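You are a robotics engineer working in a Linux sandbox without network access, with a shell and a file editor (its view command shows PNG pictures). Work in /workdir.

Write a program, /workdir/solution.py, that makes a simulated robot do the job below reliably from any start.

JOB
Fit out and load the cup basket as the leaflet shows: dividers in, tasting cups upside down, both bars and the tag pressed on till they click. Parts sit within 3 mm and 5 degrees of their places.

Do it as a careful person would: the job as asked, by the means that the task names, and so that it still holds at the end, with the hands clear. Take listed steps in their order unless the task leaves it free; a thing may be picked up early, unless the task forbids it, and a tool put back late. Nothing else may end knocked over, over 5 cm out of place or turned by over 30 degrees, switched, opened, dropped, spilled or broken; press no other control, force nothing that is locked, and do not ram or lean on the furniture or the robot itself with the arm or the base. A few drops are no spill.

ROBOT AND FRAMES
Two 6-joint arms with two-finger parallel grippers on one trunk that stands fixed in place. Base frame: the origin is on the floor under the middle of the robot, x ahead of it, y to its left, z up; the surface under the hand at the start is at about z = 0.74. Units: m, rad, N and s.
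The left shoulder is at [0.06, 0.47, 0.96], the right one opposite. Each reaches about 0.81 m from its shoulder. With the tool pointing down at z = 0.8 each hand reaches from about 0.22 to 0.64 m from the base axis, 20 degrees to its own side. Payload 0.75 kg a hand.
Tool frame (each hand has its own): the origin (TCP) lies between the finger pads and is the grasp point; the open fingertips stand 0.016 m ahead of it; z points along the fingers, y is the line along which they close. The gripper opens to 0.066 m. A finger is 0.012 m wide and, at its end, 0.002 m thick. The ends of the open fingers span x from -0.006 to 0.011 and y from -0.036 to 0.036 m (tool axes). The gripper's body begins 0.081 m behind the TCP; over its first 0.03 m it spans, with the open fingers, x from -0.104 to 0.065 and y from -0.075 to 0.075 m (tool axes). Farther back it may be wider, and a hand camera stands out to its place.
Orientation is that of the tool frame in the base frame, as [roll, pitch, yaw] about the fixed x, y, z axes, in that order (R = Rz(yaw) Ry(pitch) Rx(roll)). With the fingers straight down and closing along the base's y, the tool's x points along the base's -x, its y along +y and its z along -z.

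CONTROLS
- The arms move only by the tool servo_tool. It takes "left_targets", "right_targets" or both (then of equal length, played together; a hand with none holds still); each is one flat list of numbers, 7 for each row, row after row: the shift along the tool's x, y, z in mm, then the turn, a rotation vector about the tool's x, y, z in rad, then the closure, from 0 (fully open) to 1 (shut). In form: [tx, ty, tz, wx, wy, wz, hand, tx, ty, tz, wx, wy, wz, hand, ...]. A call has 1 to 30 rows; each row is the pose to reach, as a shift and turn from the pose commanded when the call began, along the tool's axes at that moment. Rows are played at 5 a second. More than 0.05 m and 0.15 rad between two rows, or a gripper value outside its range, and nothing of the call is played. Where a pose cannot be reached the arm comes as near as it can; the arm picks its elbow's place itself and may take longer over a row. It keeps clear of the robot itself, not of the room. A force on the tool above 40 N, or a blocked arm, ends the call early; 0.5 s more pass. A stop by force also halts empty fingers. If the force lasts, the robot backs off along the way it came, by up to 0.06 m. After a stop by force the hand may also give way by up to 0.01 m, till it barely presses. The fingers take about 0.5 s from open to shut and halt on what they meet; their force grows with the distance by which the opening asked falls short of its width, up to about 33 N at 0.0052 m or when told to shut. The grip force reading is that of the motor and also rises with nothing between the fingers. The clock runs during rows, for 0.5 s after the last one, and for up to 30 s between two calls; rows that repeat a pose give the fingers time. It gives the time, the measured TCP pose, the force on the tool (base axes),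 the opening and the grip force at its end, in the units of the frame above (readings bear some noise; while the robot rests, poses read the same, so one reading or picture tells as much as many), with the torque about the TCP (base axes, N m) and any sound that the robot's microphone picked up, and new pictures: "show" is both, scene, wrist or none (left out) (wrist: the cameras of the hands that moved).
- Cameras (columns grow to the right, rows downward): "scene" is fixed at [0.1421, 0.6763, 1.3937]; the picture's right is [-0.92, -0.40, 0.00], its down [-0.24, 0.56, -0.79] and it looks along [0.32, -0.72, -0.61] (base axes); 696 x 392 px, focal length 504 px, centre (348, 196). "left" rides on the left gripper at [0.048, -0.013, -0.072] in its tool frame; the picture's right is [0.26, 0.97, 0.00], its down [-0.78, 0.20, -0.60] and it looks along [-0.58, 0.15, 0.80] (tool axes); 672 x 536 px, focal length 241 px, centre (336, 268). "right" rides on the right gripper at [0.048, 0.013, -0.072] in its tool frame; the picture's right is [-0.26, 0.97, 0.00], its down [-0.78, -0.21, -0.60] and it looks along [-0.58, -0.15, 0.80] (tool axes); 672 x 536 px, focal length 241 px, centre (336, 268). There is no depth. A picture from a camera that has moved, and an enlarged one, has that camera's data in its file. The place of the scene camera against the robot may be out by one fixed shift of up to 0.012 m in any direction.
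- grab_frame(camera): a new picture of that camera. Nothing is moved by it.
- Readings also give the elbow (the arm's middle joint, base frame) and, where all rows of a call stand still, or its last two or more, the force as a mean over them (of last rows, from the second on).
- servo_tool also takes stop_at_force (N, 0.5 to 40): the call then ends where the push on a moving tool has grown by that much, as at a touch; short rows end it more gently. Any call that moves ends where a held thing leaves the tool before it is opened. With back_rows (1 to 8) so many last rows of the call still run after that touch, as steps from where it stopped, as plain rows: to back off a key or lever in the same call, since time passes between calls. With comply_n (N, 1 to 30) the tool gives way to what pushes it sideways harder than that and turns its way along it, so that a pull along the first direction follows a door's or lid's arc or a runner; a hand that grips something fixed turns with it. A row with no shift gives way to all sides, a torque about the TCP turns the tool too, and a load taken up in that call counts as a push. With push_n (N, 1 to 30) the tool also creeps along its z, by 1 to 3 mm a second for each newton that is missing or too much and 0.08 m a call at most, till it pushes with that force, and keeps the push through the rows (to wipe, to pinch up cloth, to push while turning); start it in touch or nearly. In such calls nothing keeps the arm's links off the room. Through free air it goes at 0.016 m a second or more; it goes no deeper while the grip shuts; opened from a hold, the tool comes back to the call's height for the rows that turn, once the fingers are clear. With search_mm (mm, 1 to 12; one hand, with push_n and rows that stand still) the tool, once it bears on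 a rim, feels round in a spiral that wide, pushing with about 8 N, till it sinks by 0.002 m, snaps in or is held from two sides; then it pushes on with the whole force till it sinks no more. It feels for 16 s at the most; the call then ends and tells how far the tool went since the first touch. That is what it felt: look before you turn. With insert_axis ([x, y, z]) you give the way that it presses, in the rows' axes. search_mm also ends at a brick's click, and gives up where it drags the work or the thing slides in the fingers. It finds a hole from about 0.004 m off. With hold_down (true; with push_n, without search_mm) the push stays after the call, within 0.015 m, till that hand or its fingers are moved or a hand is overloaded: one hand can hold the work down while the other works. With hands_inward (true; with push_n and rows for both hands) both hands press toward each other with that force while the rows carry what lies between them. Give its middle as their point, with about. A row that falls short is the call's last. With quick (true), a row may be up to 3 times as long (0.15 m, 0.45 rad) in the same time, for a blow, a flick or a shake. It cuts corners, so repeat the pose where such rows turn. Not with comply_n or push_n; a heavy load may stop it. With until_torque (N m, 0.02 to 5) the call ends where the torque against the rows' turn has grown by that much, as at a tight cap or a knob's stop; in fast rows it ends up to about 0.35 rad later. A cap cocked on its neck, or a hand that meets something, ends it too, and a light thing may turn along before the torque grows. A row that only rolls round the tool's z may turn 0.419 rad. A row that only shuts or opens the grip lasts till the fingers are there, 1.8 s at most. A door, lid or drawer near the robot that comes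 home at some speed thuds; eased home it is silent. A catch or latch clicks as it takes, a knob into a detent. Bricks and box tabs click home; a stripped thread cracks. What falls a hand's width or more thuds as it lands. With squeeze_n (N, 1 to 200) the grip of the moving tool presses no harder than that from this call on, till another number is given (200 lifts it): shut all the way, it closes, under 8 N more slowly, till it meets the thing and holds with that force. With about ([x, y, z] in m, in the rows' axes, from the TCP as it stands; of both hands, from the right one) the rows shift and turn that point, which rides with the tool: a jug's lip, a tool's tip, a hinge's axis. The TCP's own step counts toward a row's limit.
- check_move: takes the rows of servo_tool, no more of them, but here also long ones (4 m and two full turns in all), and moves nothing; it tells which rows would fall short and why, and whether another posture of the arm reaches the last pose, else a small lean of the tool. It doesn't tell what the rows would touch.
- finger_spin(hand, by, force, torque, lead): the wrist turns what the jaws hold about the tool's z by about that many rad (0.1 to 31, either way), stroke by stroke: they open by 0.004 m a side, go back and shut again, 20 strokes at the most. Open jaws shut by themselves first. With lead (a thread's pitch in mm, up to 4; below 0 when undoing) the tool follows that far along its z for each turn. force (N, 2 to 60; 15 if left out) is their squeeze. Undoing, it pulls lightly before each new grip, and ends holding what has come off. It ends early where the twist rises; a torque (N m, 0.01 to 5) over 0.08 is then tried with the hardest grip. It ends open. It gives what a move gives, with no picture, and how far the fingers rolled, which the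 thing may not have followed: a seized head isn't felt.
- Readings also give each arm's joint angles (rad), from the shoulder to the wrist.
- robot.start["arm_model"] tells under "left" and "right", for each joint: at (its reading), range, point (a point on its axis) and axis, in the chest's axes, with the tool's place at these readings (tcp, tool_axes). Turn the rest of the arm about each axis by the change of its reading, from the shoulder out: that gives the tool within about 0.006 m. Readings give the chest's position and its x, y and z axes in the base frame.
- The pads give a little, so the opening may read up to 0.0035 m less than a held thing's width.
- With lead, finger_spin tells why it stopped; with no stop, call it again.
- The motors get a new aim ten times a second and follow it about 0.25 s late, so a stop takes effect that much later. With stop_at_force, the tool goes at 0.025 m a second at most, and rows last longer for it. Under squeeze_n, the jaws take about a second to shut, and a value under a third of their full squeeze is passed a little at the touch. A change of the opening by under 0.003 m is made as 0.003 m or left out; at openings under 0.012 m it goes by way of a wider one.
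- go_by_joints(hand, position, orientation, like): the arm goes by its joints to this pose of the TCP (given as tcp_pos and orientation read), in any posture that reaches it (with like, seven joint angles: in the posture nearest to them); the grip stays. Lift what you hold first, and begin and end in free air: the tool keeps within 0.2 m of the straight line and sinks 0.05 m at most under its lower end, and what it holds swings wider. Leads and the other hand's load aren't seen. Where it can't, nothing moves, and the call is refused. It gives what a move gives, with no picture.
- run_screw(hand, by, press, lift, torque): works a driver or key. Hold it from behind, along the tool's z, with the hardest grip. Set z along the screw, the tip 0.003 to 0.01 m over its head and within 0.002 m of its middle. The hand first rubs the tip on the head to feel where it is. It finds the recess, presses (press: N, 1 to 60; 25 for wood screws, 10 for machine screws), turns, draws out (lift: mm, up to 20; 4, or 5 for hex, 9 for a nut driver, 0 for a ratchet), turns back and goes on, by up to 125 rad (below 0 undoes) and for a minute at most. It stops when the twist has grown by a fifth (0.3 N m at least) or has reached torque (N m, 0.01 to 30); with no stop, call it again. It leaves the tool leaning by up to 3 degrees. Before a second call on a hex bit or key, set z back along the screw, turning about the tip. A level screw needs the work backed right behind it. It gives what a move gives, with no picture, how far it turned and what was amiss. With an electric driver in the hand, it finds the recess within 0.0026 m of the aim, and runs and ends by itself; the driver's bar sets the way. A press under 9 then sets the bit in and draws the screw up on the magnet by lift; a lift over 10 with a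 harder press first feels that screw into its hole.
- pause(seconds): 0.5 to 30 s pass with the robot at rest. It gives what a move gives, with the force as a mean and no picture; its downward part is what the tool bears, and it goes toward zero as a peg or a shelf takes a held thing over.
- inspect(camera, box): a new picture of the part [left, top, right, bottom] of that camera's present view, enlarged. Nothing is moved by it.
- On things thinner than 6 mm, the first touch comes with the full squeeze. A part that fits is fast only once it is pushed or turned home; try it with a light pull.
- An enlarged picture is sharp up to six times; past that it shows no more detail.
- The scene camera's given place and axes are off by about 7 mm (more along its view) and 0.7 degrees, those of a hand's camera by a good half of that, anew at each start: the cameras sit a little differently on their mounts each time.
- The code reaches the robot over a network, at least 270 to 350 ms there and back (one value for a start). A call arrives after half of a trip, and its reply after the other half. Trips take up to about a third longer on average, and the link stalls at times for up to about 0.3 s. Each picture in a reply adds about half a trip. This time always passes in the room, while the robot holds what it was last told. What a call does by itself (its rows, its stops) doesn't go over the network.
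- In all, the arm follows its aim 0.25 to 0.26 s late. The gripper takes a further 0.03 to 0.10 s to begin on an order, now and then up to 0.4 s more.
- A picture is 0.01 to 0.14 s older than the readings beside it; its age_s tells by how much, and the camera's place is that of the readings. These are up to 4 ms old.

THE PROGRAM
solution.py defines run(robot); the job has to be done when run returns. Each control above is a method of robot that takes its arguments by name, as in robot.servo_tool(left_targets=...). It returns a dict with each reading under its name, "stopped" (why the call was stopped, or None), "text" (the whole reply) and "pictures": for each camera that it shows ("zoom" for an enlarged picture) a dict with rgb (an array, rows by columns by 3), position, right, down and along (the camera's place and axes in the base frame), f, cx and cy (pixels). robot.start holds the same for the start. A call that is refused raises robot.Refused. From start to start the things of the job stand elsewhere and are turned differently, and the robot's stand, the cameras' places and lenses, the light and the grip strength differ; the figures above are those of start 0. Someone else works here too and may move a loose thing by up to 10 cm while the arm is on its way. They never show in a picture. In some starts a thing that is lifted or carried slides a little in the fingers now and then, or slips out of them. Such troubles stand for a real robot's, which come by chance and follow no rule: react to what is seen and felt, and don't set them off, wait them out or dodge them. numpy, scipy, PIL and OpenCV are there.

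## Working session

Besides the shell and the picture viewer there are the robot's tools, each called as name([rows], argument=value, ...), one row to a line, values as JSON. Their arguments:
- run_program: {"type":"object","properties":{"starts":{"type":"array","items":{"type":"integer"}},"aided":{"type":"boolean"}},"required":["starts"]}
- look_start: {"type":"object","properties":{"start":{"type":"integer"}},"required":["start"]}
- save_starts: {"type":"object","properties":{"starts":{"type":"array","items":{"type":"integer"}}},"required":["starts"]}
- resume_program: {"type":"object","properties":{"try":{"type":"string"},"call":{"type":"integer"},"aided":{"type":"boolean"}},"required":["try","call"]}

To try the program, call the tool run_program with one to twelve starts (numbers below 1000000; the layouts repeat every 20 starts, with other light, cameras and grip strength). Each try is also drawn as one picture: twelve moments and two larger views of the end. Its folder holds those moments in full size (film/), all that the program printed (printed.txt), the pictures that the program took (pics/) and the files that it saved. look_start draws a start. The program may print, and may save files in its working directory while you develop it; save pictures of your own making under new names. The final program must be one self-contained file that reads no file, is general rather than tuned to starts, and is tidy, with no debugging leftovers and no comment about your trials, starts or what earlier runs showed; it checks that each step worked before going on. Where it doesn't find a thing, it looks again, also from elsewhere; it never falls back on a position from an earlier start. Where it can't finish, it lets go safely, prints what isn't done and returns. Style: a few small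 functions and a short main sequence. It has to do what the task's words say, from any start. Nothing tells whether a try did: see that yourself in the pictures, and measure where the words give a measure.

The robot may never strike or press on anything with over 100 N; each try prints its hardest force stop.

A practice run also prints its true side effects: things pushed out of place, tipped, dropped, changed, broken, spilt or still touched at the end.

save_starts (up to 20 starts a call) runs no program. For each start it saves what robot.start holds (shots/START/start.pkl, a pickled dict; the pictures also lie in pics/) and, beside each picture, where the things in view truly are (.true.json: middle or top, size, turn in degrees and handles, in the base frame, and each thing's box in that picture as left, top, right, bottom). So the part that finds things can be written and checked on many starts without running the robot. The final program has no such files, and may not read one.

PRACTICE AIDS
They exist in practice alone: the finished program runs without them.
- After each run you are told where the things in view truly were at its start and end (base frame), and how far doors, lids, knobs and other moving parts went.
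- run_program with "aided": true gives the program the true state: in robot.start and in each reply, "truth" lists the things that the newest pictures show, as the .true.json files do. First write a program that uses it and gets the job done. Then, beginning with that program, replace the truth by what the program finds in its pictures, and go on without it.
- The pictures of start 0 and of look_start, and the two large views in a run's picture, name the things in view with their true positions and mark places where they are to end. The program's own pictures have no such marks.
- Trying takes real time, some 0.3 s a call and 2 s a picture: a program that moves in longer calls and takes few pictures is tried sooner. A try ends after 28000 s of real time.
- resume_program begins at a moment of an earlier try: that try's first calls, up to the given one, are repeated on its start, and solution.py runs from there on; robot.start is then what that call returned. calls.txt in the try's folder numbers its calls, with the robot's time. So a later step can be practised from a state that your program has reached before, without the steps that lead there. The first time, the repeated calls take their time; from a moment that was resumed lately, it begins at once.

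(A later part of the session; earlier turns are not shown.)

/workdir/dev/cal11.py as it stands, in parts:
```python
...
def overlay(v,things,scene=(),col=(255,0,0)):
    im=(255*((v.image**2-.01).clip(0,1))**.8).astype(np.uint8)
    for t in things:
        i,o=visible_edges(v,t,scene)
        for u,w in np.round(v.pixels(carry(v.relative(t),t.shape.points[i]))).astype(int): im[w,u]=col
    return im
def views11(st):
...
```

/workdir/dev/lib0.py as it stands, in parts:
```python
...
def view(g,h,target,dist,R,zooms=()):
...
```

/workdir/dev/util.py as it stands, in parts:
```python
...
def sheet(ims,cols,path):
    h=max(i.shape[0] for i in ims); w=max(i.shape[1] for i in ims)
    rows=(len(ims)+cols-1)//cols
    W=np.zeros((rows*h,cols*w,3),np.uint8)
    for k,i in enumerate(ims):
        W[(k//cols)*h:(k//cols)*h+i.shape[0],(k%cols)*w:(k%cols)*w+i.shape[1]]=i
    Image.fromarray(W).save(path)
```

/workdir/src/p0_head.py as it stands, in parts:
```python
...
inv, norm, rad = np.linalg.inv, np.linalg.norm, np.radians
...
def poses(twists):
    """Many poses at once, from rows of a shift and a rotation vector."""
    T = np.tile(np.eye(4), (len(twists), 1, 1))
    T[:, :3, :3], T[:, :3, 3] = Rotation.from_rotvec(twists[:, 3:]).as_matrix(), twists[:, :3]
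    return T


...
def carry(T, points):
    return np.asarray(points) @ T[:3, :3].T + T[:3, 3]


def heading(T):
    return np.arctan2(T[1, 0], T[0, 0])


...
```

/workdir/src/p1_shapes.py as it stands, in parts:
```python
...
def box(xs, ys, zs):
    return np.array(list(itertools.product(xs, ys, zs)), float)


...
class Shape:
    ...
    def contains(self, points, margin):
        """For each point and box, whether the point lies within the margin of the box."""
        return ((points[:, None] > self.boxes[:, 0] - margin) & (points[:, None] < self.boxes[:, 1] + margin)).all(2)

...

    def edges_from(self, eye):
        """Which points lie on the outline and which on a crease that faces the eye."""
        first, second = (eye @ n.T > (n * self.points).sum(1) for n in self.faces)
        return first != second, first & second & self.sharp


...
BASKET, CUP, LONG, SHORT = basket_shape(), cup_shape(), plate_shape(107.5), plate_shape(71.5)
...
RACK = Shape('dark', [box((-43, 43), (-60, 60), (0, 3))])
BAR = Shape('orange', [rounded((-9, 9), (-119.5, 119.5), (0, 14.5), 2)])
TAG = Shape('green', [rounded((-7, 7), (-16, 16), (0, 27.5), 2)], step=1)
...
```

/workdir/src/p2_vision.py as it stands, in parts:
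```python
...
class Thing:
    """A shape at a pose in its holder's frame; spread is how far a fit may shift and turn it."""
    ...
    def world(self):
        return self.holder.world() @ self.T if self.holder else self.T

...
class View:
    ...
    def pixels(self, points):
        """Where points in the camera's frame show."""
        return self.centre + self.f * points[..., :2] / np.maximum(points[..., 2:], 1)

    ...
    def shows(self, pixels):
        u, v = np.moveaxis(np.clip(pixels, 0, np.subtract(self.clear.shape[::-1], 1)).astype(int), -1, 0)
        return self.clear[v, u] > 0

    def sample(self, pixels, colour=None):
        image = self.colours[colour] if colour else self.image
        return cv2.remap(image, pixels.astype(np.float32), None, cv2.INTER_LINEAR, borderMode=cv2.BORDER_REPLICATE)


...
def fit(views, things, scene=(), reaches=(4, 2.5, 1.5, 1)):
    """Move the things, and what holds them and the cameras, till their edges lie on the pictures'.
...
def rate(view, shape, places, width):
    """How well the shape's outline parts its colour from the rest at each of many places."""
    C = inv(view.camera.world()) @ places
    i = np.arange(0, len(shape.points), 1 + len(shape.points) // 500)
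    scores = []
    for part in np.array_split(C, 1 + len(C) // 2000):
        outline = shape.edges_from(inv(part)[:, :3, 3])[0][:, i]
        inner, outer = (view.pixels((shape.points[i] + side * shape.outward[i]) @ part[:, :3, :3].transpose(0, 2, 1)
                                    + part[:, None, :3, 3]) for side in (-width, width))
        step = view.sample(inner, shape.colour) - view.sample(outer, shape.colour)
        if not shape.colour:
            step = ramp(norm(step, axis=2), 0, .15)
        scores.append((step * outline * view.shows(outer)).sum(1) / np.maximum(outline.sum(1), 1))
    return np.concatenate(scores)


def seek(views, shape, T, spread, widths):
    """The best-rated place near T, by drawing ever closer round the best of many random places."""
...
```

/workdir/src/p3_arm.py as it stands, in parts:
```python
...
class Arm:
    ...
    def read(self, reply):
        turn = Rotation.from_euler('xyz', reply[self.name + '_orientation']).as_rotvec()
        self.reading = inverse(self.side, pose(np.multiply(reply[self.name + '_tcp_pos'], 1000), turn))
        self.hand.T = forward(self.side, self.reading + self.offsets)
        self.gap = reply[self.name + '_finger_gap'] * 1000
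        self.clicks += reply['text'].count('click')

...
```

View /workdir/tmp/a.png

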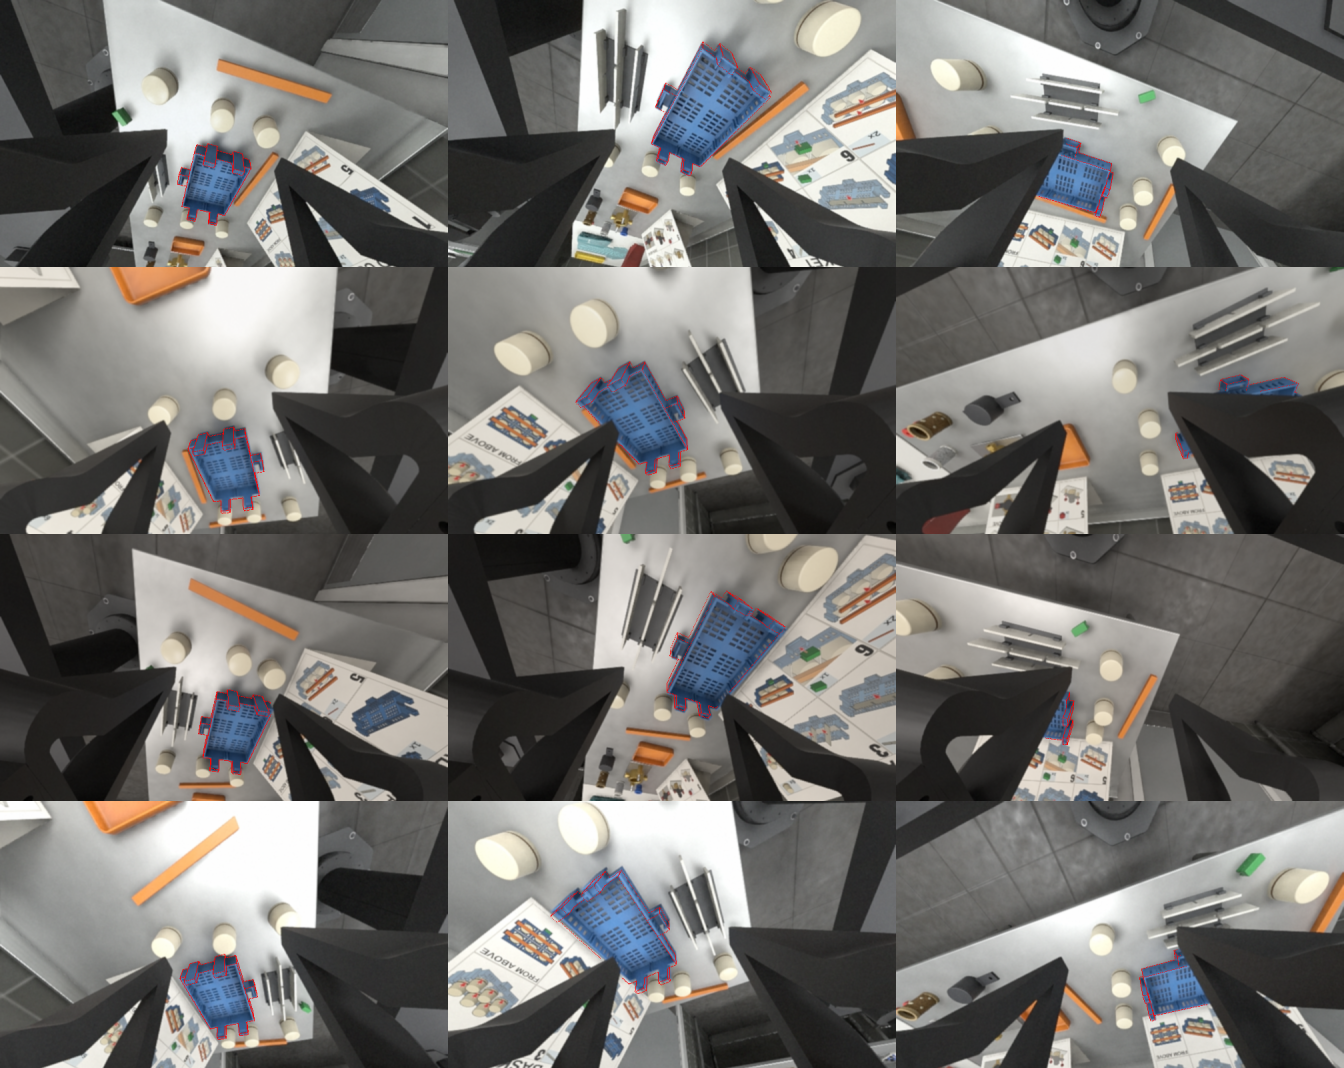

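```bash
cd /workdir/src && python3 - <<'EOF'
s=open('p2_vision.py').read()
s=s.replace("i = np.arange(0, len(shape.points), 1 + len(shape.points) // 500)","i = np.arange(0, len(shape.points), 1 + len(shape.points) // 400)")
s=s.replace("""        outline = shape.edges_from(inv(part)[:, :3, 3])[0][:, i]
""","""        outline = shape.edges_from(inv(part)[:, :3, 3], i)[0]
""")
s+='''
def scan(views, shape, middle, half, count=1):
    """Up to count places, best first, where the shape seems to stand on the table round the middle."""
    size = np.ptp(shape.points, axis=0)
    step = np.clip(size[:2].min() / 10, 4, 10)
    spots = box(*(np.arange(m - h, m + h, step) for m, h in zip(middle, half)), [middle[2]])
    probes = spots[:, None] + box((-size[0] / 5, size[0] / 5), [0], [size[2] / 2])
    seen = [view.pixels(carry(inv(view.camera.world()), probes)) for view in views]
    tinted = np.max([view.sample(at, shape.colour) * view.shows(at) for view, at in zip(views, seen)], (0, 2)) > .4
    yaws = [0] if shape is CUP else np.arange(-np.pi / 2, np.pi / 2, 3 * step / size[1])
    if not tinted.any():
        return []
    places = poses(np.array([(*spot, 0, 0, yaw) for spot in spots[tinted] for yaw in yaws]))
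    scores = sum(rate(view, shape, places, step) for view in views)
    found = []
    while len(found) < count and scores.max() > .15:
        found.append(seek(views, shape, places[scores.argmax()], (step, step, 0, 0, 0, 3 * step / size[1]), (step, 3, 2)))
        scores[shape.contains(carry(inv(found[-1]), places[:, :3, 3]), 15).any(1)] = 0
    return found

'''
open('p2_vision.py','w').write(s)
s=open('p1_shapes.py').read()
s=s.replace('''    def edges_from(self, eye):
        """Which points lie on the outline and which on a crease that faces the eye."""
        first, second = (eye @ n.T > (n * self.points).sum(1) for n in self.faces)
        return first != second, first & second & self.sharp
''','''    def edges_from(self, eye, i=slice(None)):
        """Which points lie on the outline and which on a crease that faces the eye."""
        first, second = (eye @ n[i].T > (n[i] * self.points[i]).sum(1) for n in self.faces)
        return first != second, first & second & self.sharp[i]
''')
open('p1_shapes.py','w').write(s)
EOF
cd ../dev && cat > det.py <<'EOF'
from cal11 import *
out=[]
for st in(1,3,10,12,15):
    V,B=views11(st); V=[V[0],V[3],V[2],V[5]]; scene=[Thing(BASKET,B)]; th=[]
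    for name,shape,n in(('cup',CUP,7),('bar',BAR,3),('tag',TAG,2),('rack',RACK,2)):
        t0=time.time()
        for T in scan(V,shape,(480,40,B[2,3]),(280,520),n):
            t=Thing(shape,T,(3,3,.5,0,0,.05*(shape is not CUP))); sc=[rate(v,shape,T[None],2.5)[0] for v in V]
            s=fit(V,[t],scene,(3,2,1.5,1)); th.append(t)
            print(st,name,np.array(sc),np.round(s,2),t.T[:3,3],np.degrees(heading(t.T)).round(1),(t.T-T)[:3,3])
        print('  time',round(time.time()-t0,1))
    if st in(10,15): out+=[overlay(v,th)[:330] for v in V[:2]]
sheet(out,2,'/workdir/tmp/a.png')
EOF
python3 det.py
```

```text
1 cup [0.59 0.35 0.84 0.7 ] [0.45] [ 395.33 -113.86  742.31] -39.6 [ 0.29 -0.48 -0.92]
1 cup [0.39 0.44 0.38 0.7 ] [0.52] [522.41 -78.53 742.64] 45.8 [ 0.23  0.18 -0.6 ]
1 cup [0.83 0.43 0.57 0.  ] [0.49] [634.68 327.07 742.59] -37.7 [-0.27 -0.5  -0.65]
1 cup [0.74 0.24 0.6  0.18] [0.48] [529.38 331.76 743.16] 29.1 [ 0.47  0.95 -0.07]
1 cup [0.77 0.42 0.63 0.  ] [0.42] [396.65 344.29 741.16] -12.3 [ 0.16  0.07 -2.07]
1 cup [0.4  0.53 0.   0.54] [0.52] [664.42 -99.92 742.34] -14.1 [ 1.69  0.04 -0.89]
1 cup [0.38 0.   0.   0.03] [0.33] [ 511.71 -486.77  742.65] 18.9 [ 4.31  1.01 -0.58]
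  time 4.3Traceback (most recent call last):
  File "/workdir/dev/det.py", line 7, in <module>
    for T in scan(V,shape,(480,40,B[2,3]),(280,520),n):
             ~~~~^^^^^^^^^^^^^^^^^^^^^^^^^^^^^^^^^^^^^
  File "<string>", line 168, in scan
  File "<string>", line 58, in sample
cv2.error: OpenCV(4.12.0) /io/opencv/modules/imgproc/src/imgwarp.cpp:1713: error: (-215:Assertion failed) dst.cols < SHRT_MAX && dst.rows < SHRT_MAX && src.cols < SHRT_MAX && src.rows < SHRT_MAX in function 'remap'
```

View /workdir/tmp/a.png

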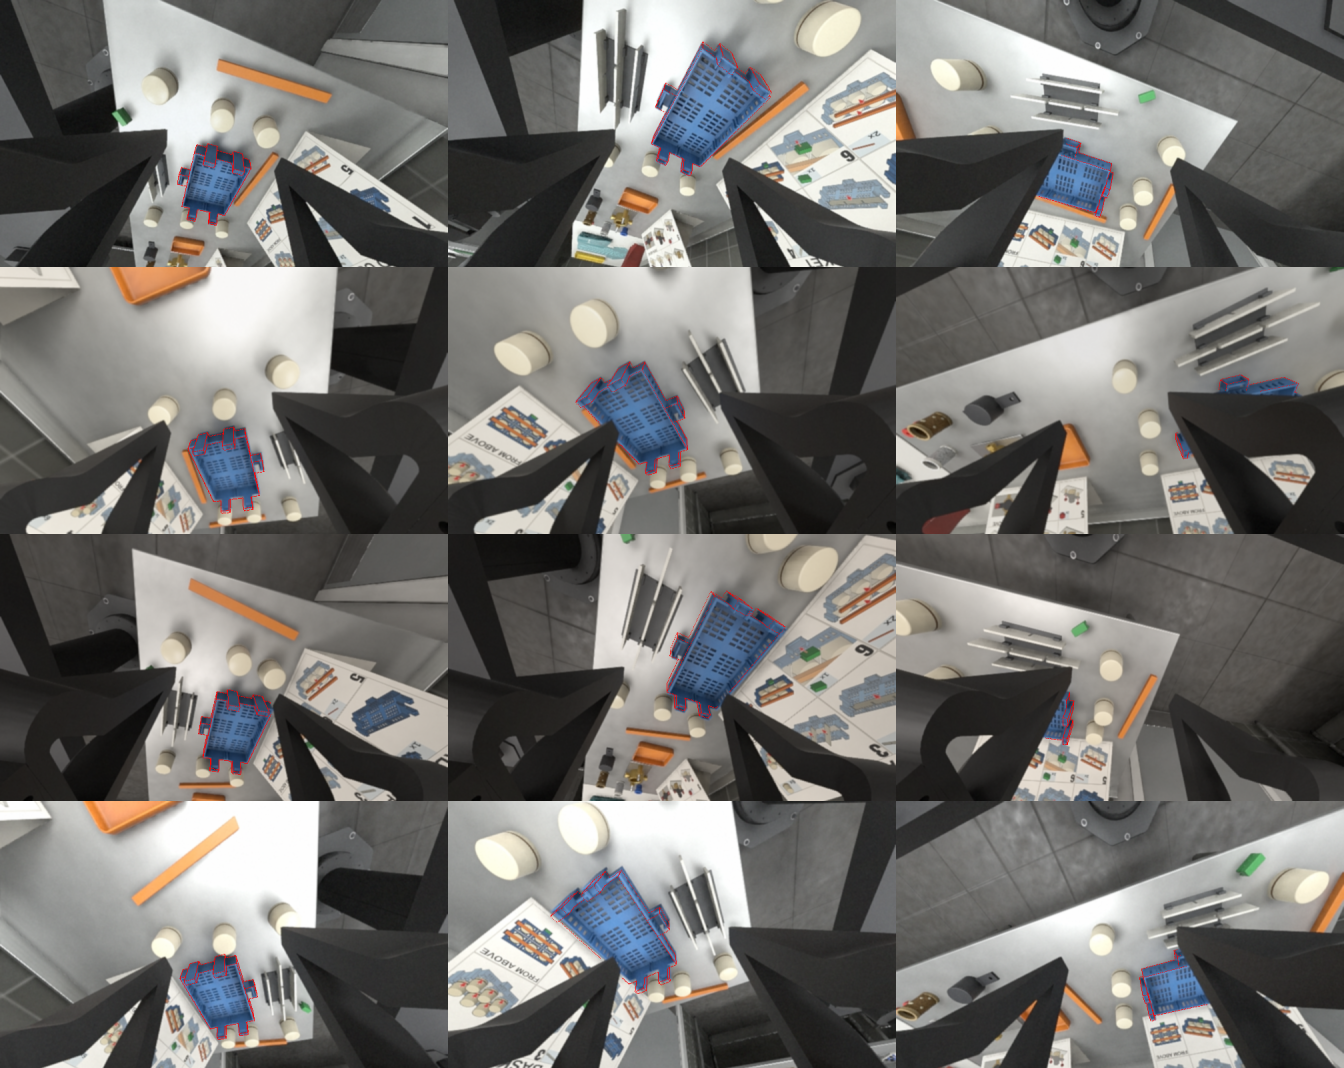

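```bash
cd /workdir/src && python3 - <<'EOF'
s=open('p2_vision.py').read()
a=s.index("    spots = box(*(np.arange(m - h"); b=s.index("    yaws = [0] if")
s=s[:a]+'''    xs, ys = (np.arange(m - h, m + h, step) for m, h in zip(middle, half))
    spots = box(xs, ys, [middle[2]]).reshape(len(xs), len(ys), 3)
    tinted = np.zeros(spots.shape[:2], bool)
    for view, side in itertools.product(views, (-.2, .2)):
        at = view.pixels(carry(inv(view.camera.world()), spots + size * (side, 0, .5)))
        tinted |= view.shows(at) & (view.sample(at, shape.colour) > .4)
'''+s[b:]
open('p2_vision.py','w').write(s)
EOF
cd ../dev && python3 det.py
```

```text
1 cup [0.59 0.35 0.84 0.7 ] [0.45] [ 395.33 -113.86  742.31] -39.6 [ 0.29 -0.48 -0.92]
1 cup [0.39 0.44 0.38 0.7 ] [0.52] [522.41 -78.53 742.64] 45.8 [ 0.23  0.18 -0.6 ]
1 cup [0.83 0.43 0.57 0.  ] [0.49] [634.68 327.07 742.59] -37.7 [-0.27 -0.5  -0.65]
1 cup [0.74 0.24 0.6  0.18] [0.48] [529.38 331.76 743.16] 29.1 [ 0.47  0.95 -0.07]
1 cup [0.77 0.42 0.63 0.  ] [0.42] [396.65 344.29 741.16] -12.3 [ 0.16  0.07 -2.07]
1 cup [0.4  0.53 0.   0.54] [0.52] [664.42 -99.92 742.34] -14.1 [ 1.69  0.04 -0.89]
1 cup [0.38 0.   0.   0.03] [0.33] [ 511.71 -486.77  742.65] 18.9 [ 4.31  1.01 -0.58]
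  time 4.1
1 bar [0.59 0.58 0.54 0.  ] [0.74] [688.33 150.29 739.16] -6.0 [ 4.49 -0.41 -4.08]
1 bar [0.99 0.03 0.82 0.  ] [0.51] [612.23 419.5  742.17] -86.4 [-1.04 -0.01 -1.06]
1 bar [0.28 0.28 0.19 0.29] [0.19] [ 516.88 -297.56  742.6 ] 89.1 [ 0.74 -0.32 -0.64]
  time 24.5
1 tag [0.69 0.   1.   0.19] [0.66] [311.82 247.98 740.32] 37.3 [-0.57 -1.3  -2.91]
  time 0.7
1 rack [0.02 0.21 0.3  0.35] [0.47] [374.92  98.01 743.4 ] 10.3 [-0.43 -0.04  0.17]
1 rack [0.23 0.12 0.17 0.08] [0.38] [550.63 202.37 741.42] -90.4 [-0.72 -1.33 -1.81]
  time 10.1
3 cup [0.43 0.51 0.51 0.92] [0.36] [411.11 -19.25 740.61] -6.5 [ 0.38  0.13 -2.74]
3 cup [0.41 0.88 0.18 0.78] [0.48] [517.81 -34.8  741.21] -18.0 [-0.36 -0.44 -2.15]
3 cup [0.75 0.33 0.8  0.  ] [0.36] [359.11 377.51 741.56] -19.9 [ 0.03  0.37 -1.79]
3 cup [0.73 0.23 0.66 0.05] [0.43] [546.92 345.53 742.43] -0.4 [-0.17  0.12 -0.93]
3 cup [0.73 0.34 0.67 0.04] [0.42] [451.73 373.19 741.62] 2.9 [ 0.22  0.23 -1.73]
3 cup [0.   0.   0.61 0.94] [0.4] [313.9   14.19 741.83] 39.0 [-0.37  0.83 -1.52]
3 cup [0.21 0.   0.   0.21] [0.29] [ 461.38 -429.41  742.73] -27.8 [-1.75  2.87 -0.62]
  time 4.1
3 bar [0.05 0.83 0.06 0.84] [0.5] [ 412.6  -120.42  738.12] 80.3 [ 2.57 -0.61 -5.23]
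3 bar [0.97 0.14 0.55 0.  ] [0.54] [567.56 463.15 741.78] 78.0 [-0.79  0.07 -1.57]
3 bar [0.17 0.27 0.03 0.29] [0.2] [ 555.46 -244.54  741.72] -90.6 [ 1.7   0.36 -1.63]
  time 27.7
3 tag [0.9  0.38 0.96 0.  ] [0.63] [414.12 454.08 740.71] 0.1 [ 1.21  0.81 -2.64]
3 tag [0.31 0.   0.   0.15] [0.21] [721.14   9.54 742.77] 32.6 [-1.45 -1.06 -0.58]
  time 1.4
3 rack [0.23 0.16 0.15 0.11] [0.41] [497.29 260.88 743.52] -90.2 [-0.22  1.45  0.17]
3 rack [0.21 0.19 0.11 0.1 ] [0.43] [496.81  75.06 744.27] 90.0 [-0.31 -1.93  0.91]
  time 9.1
10 cup [0.72 0.66 0.82 0.79] [0.54] [432.42 232.21 742.86] -8.7 [ 0.28  0.55 -1.32]
10 cup [0.44 0.84 0.4  0.74] [0.5] [ 551.75 -148.84  742.94] 30.5 [ 0.1  -0.12 -1.24]
10 cup [0.66 0.58 0.56 0.71] [0.44] [ 419.08 -152.76  744.2 ] -48.2 [-0.51 -0.3   0.02]
10 cup [0.81 0.59 0.54 0.  ] [0.56] [569.06 236.62 742.6 ] 39.7 [-0.56 -0.46 -1.58]
10 cup [0.36 0.69 0.   0.58] [0.61] [ 681.12 -179.12  743.34] 1.0 [ 0.1   0.54 -0.84]
10 cup [0.87 0.49 0.59 0.  ] [0.52] [652.8  222.53 742.71] -107.5 [ 0.06 -0.68 -1.48]
10 cup [0.26 0.01 0.16 0.  ] [0.19] [747.72 237.55 743.77] -34.6 [ 1.73 -1.12 -0.41]
  time 4.2
10 bar [0.88 0.41 0.89 0.29] [0.73] [562.53 328.4  740.67] 81.2 [ 0.58  0.95 -3.51]
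10 bar [0.57 0.55 0.   0.61] [0.89] [ 592.79 -300.64  741.11] -77.5 [ 4.   -0.7  -3.08]
10 bar [0.25 0.27 0.   0.14] [0.33] [ 565.99 -384.46  744.23] 89.4 [-2.86  1.28  0.05]
  time 20.5
10 tag [0.11 0.89 0.97 0.98] [0.79] [373.81 153.2  742.23] 40.9 [ 0.3  -0.46 -1.96]
  time 0.8
10 rack [0.42 0.46 0.13 0.12] [0.52] [446.25  53.46 741.35] -1.4 [ 0.35 -0.14 -2.83]
10 rack [0.22 0.12 0.24 0.04] [0.47] [548.47 416.45 740.13] -89.4 [ 0.54  0.83 -4.05]
  time 10.9
12 cup [0.43 0.44 0.8  0.69] [0.44] [348.44 182.84 743.94] -46.2 [-0.43  0.27  0.32]
12 cup [0.6  0.49 0.82 0.76] [0.38] [ 351.65 -160.63  744.36] -30.7 [-0.39 -0.34  0.74]
12 cup [0.41 0.89 0.53 0.6 ] [0.43] [ 471.44 -174.17  744.19] 59.6 [ 0.5  -1.2   0.57]
12 cup [0.73 0.68 0.7  0.35] [0.54] [469.6 194.2 744.5] 1.2 [-0.21 -0.42  0.88]
12 cup [0.83 0.72 0.76 0.  ] [0.54] [554.81 209.21 744.09] -26.6 [-0.71 -0.64  0.47]
12 cup [0.32 0.92 0.   0.69] [0.42] [ 546.97 -165.52  743.03] -52.0 [ 0.6   0.76 -0.59]
12 cup [0.17 0.08 0.24 0.  ] [0.17] [693.86 254.83 744.37] -36.4 [-1.68 -0.3   0.75]
  time 4.0
12 bar [0.94 0.51 0.91 0.61] [0.46] [481.46 293.3  744.31] -79.1 [-0.72  0.26  0.69]
12 bar [0.26 0.56 0.64 0.66] [0.37] [ 439.09 -258.57  742.81] 75.5 [-0.21 -0.81 -0.81]
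12 bar [0.28 0.18 0.   0.08] [0.2] [ 559.66 -389.54  743.97] -90.8 [-0.04  2.39  0.35]
  time 24.4
12 tag [0.9  0.   0.98 0.22] [0.64] [265.5  207.78 742.84] -94.2 [ 0.32 -0.02 -0.78]
12 tag [0.   0.   0.57 0.  ] [0.24] [745.6  137.35 743.43] -56.9 [-0.11  0.36 -0.19]
  time 1.4
12 rack [0.02 0.01 0.48 0.42] [0.48] [338.88  25.08 745.09] 3.6 [-0.64  0.63  1.47]
12 rack [0.07 0.09 0.1  0.21] [0.34] [496.96 -60.67 743.22] -90.0 [ 0.95 -0.07 -0.4 ]
  time 12.1
15 cup [0.87 0.03 0.54 0.53] [0.47] [657.8  245.63 742.96] 6.5 [-0.71 -0.72  0.16]
15 cup [0.6  0.   0.61 0.83] [0.56] [ 518.86 -210.94  742.18] 15.0 [ 0.73 -2.08 -0.63]
15 cup [0.82 0.05 0.7  0.34] [0.45] [526.52 253.12 742.3 ] -13.4 [ 0.01 -0.45 -0.5 ]
15 cup [0.78 0.   0.77 0.02] [0.63] [444.13 227.82 741.3 ] -10.9 [-0.09 -1.05 -1.5 ]
15 cup [0.21 0.23 0.   0.76] [0.38] [ 578.59 -107.62  742.04] 63.8 [ 0.78  0.28 -0.76]
15 cup [0.25 0.16 0.   0.58] [0.44] [ 673.17 -114.83  742.09] -95.8 [ 0.48  0.25 -0.71]
15 cup [ 0.05  0.38 -0.01  0.06] [0.17] [689.95 300.26 741.95] -5.7 [-0.82  1.54 -0.85]
  time 4.0
15 bar [0.73 0.61 0.07 0.86] [0.73] [ 703.55 -275.3   740.57] -84.4 [ 1.09 -0.59 -2.23]
15 bar [ 0.94 -0.    0.93  0.21] [0.53] [581.6  328.32 740.25] -85.3 [-0.72  0.33 -2.55]
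15 bar [0.23 0.06 0.   0.26] [0.28] [ 675.23 -386.27  744.31] -2.1 [-2.23 -0.23  1.51]
  time 24.4
15 tag [0.96 0.   0.86 0.  ] [0.64] [403.6  329.93 739.9 ] 56.4 [ 0.13  0.07 -2.9 ]
  time 0.7
15 rack [0.24 0.22 0.33 0.27] [0.34] [415.02  30.77 742.41] 9.4 [ 0.04 -0.11 -0.39]
15 rack [0.16 0.07 0.04 0.19] [0.36] [ 645.   -307.53  742.61] -90.9 [-0.5   0.32 -0.19]
  time 11.2
```

```bash
cd /workdir; ls; ls src dev; wc -l src/*
```

```text
dev
pics
runs
shots
solution.py
src
start0
tmp
dev:
an1.py
an2.py
an3.py
an4.py
an5.py
boot.py
boot2.py
build.sh
cal11.py
det.py
fing.py
fing2.py
kin.py
lib0.py
mb2.py
mb3.py
mb4.py
mbasket.py
met.py
mr1.py
mr2.py
mr3.py
mr4.py
mt.py
util.py

src:
p0_head.py
p1_shapes.py
p2_vision.py
p3_arm.py
x_cal.py
x_noise.py
   59 src/p0_head.py
  116 src/p1_shapes.py
  181 src/p2_vision.py
  146 src/p3_arm.py
   35 src/x_cal.py
   16 src/x_noise.py
  553 total
```

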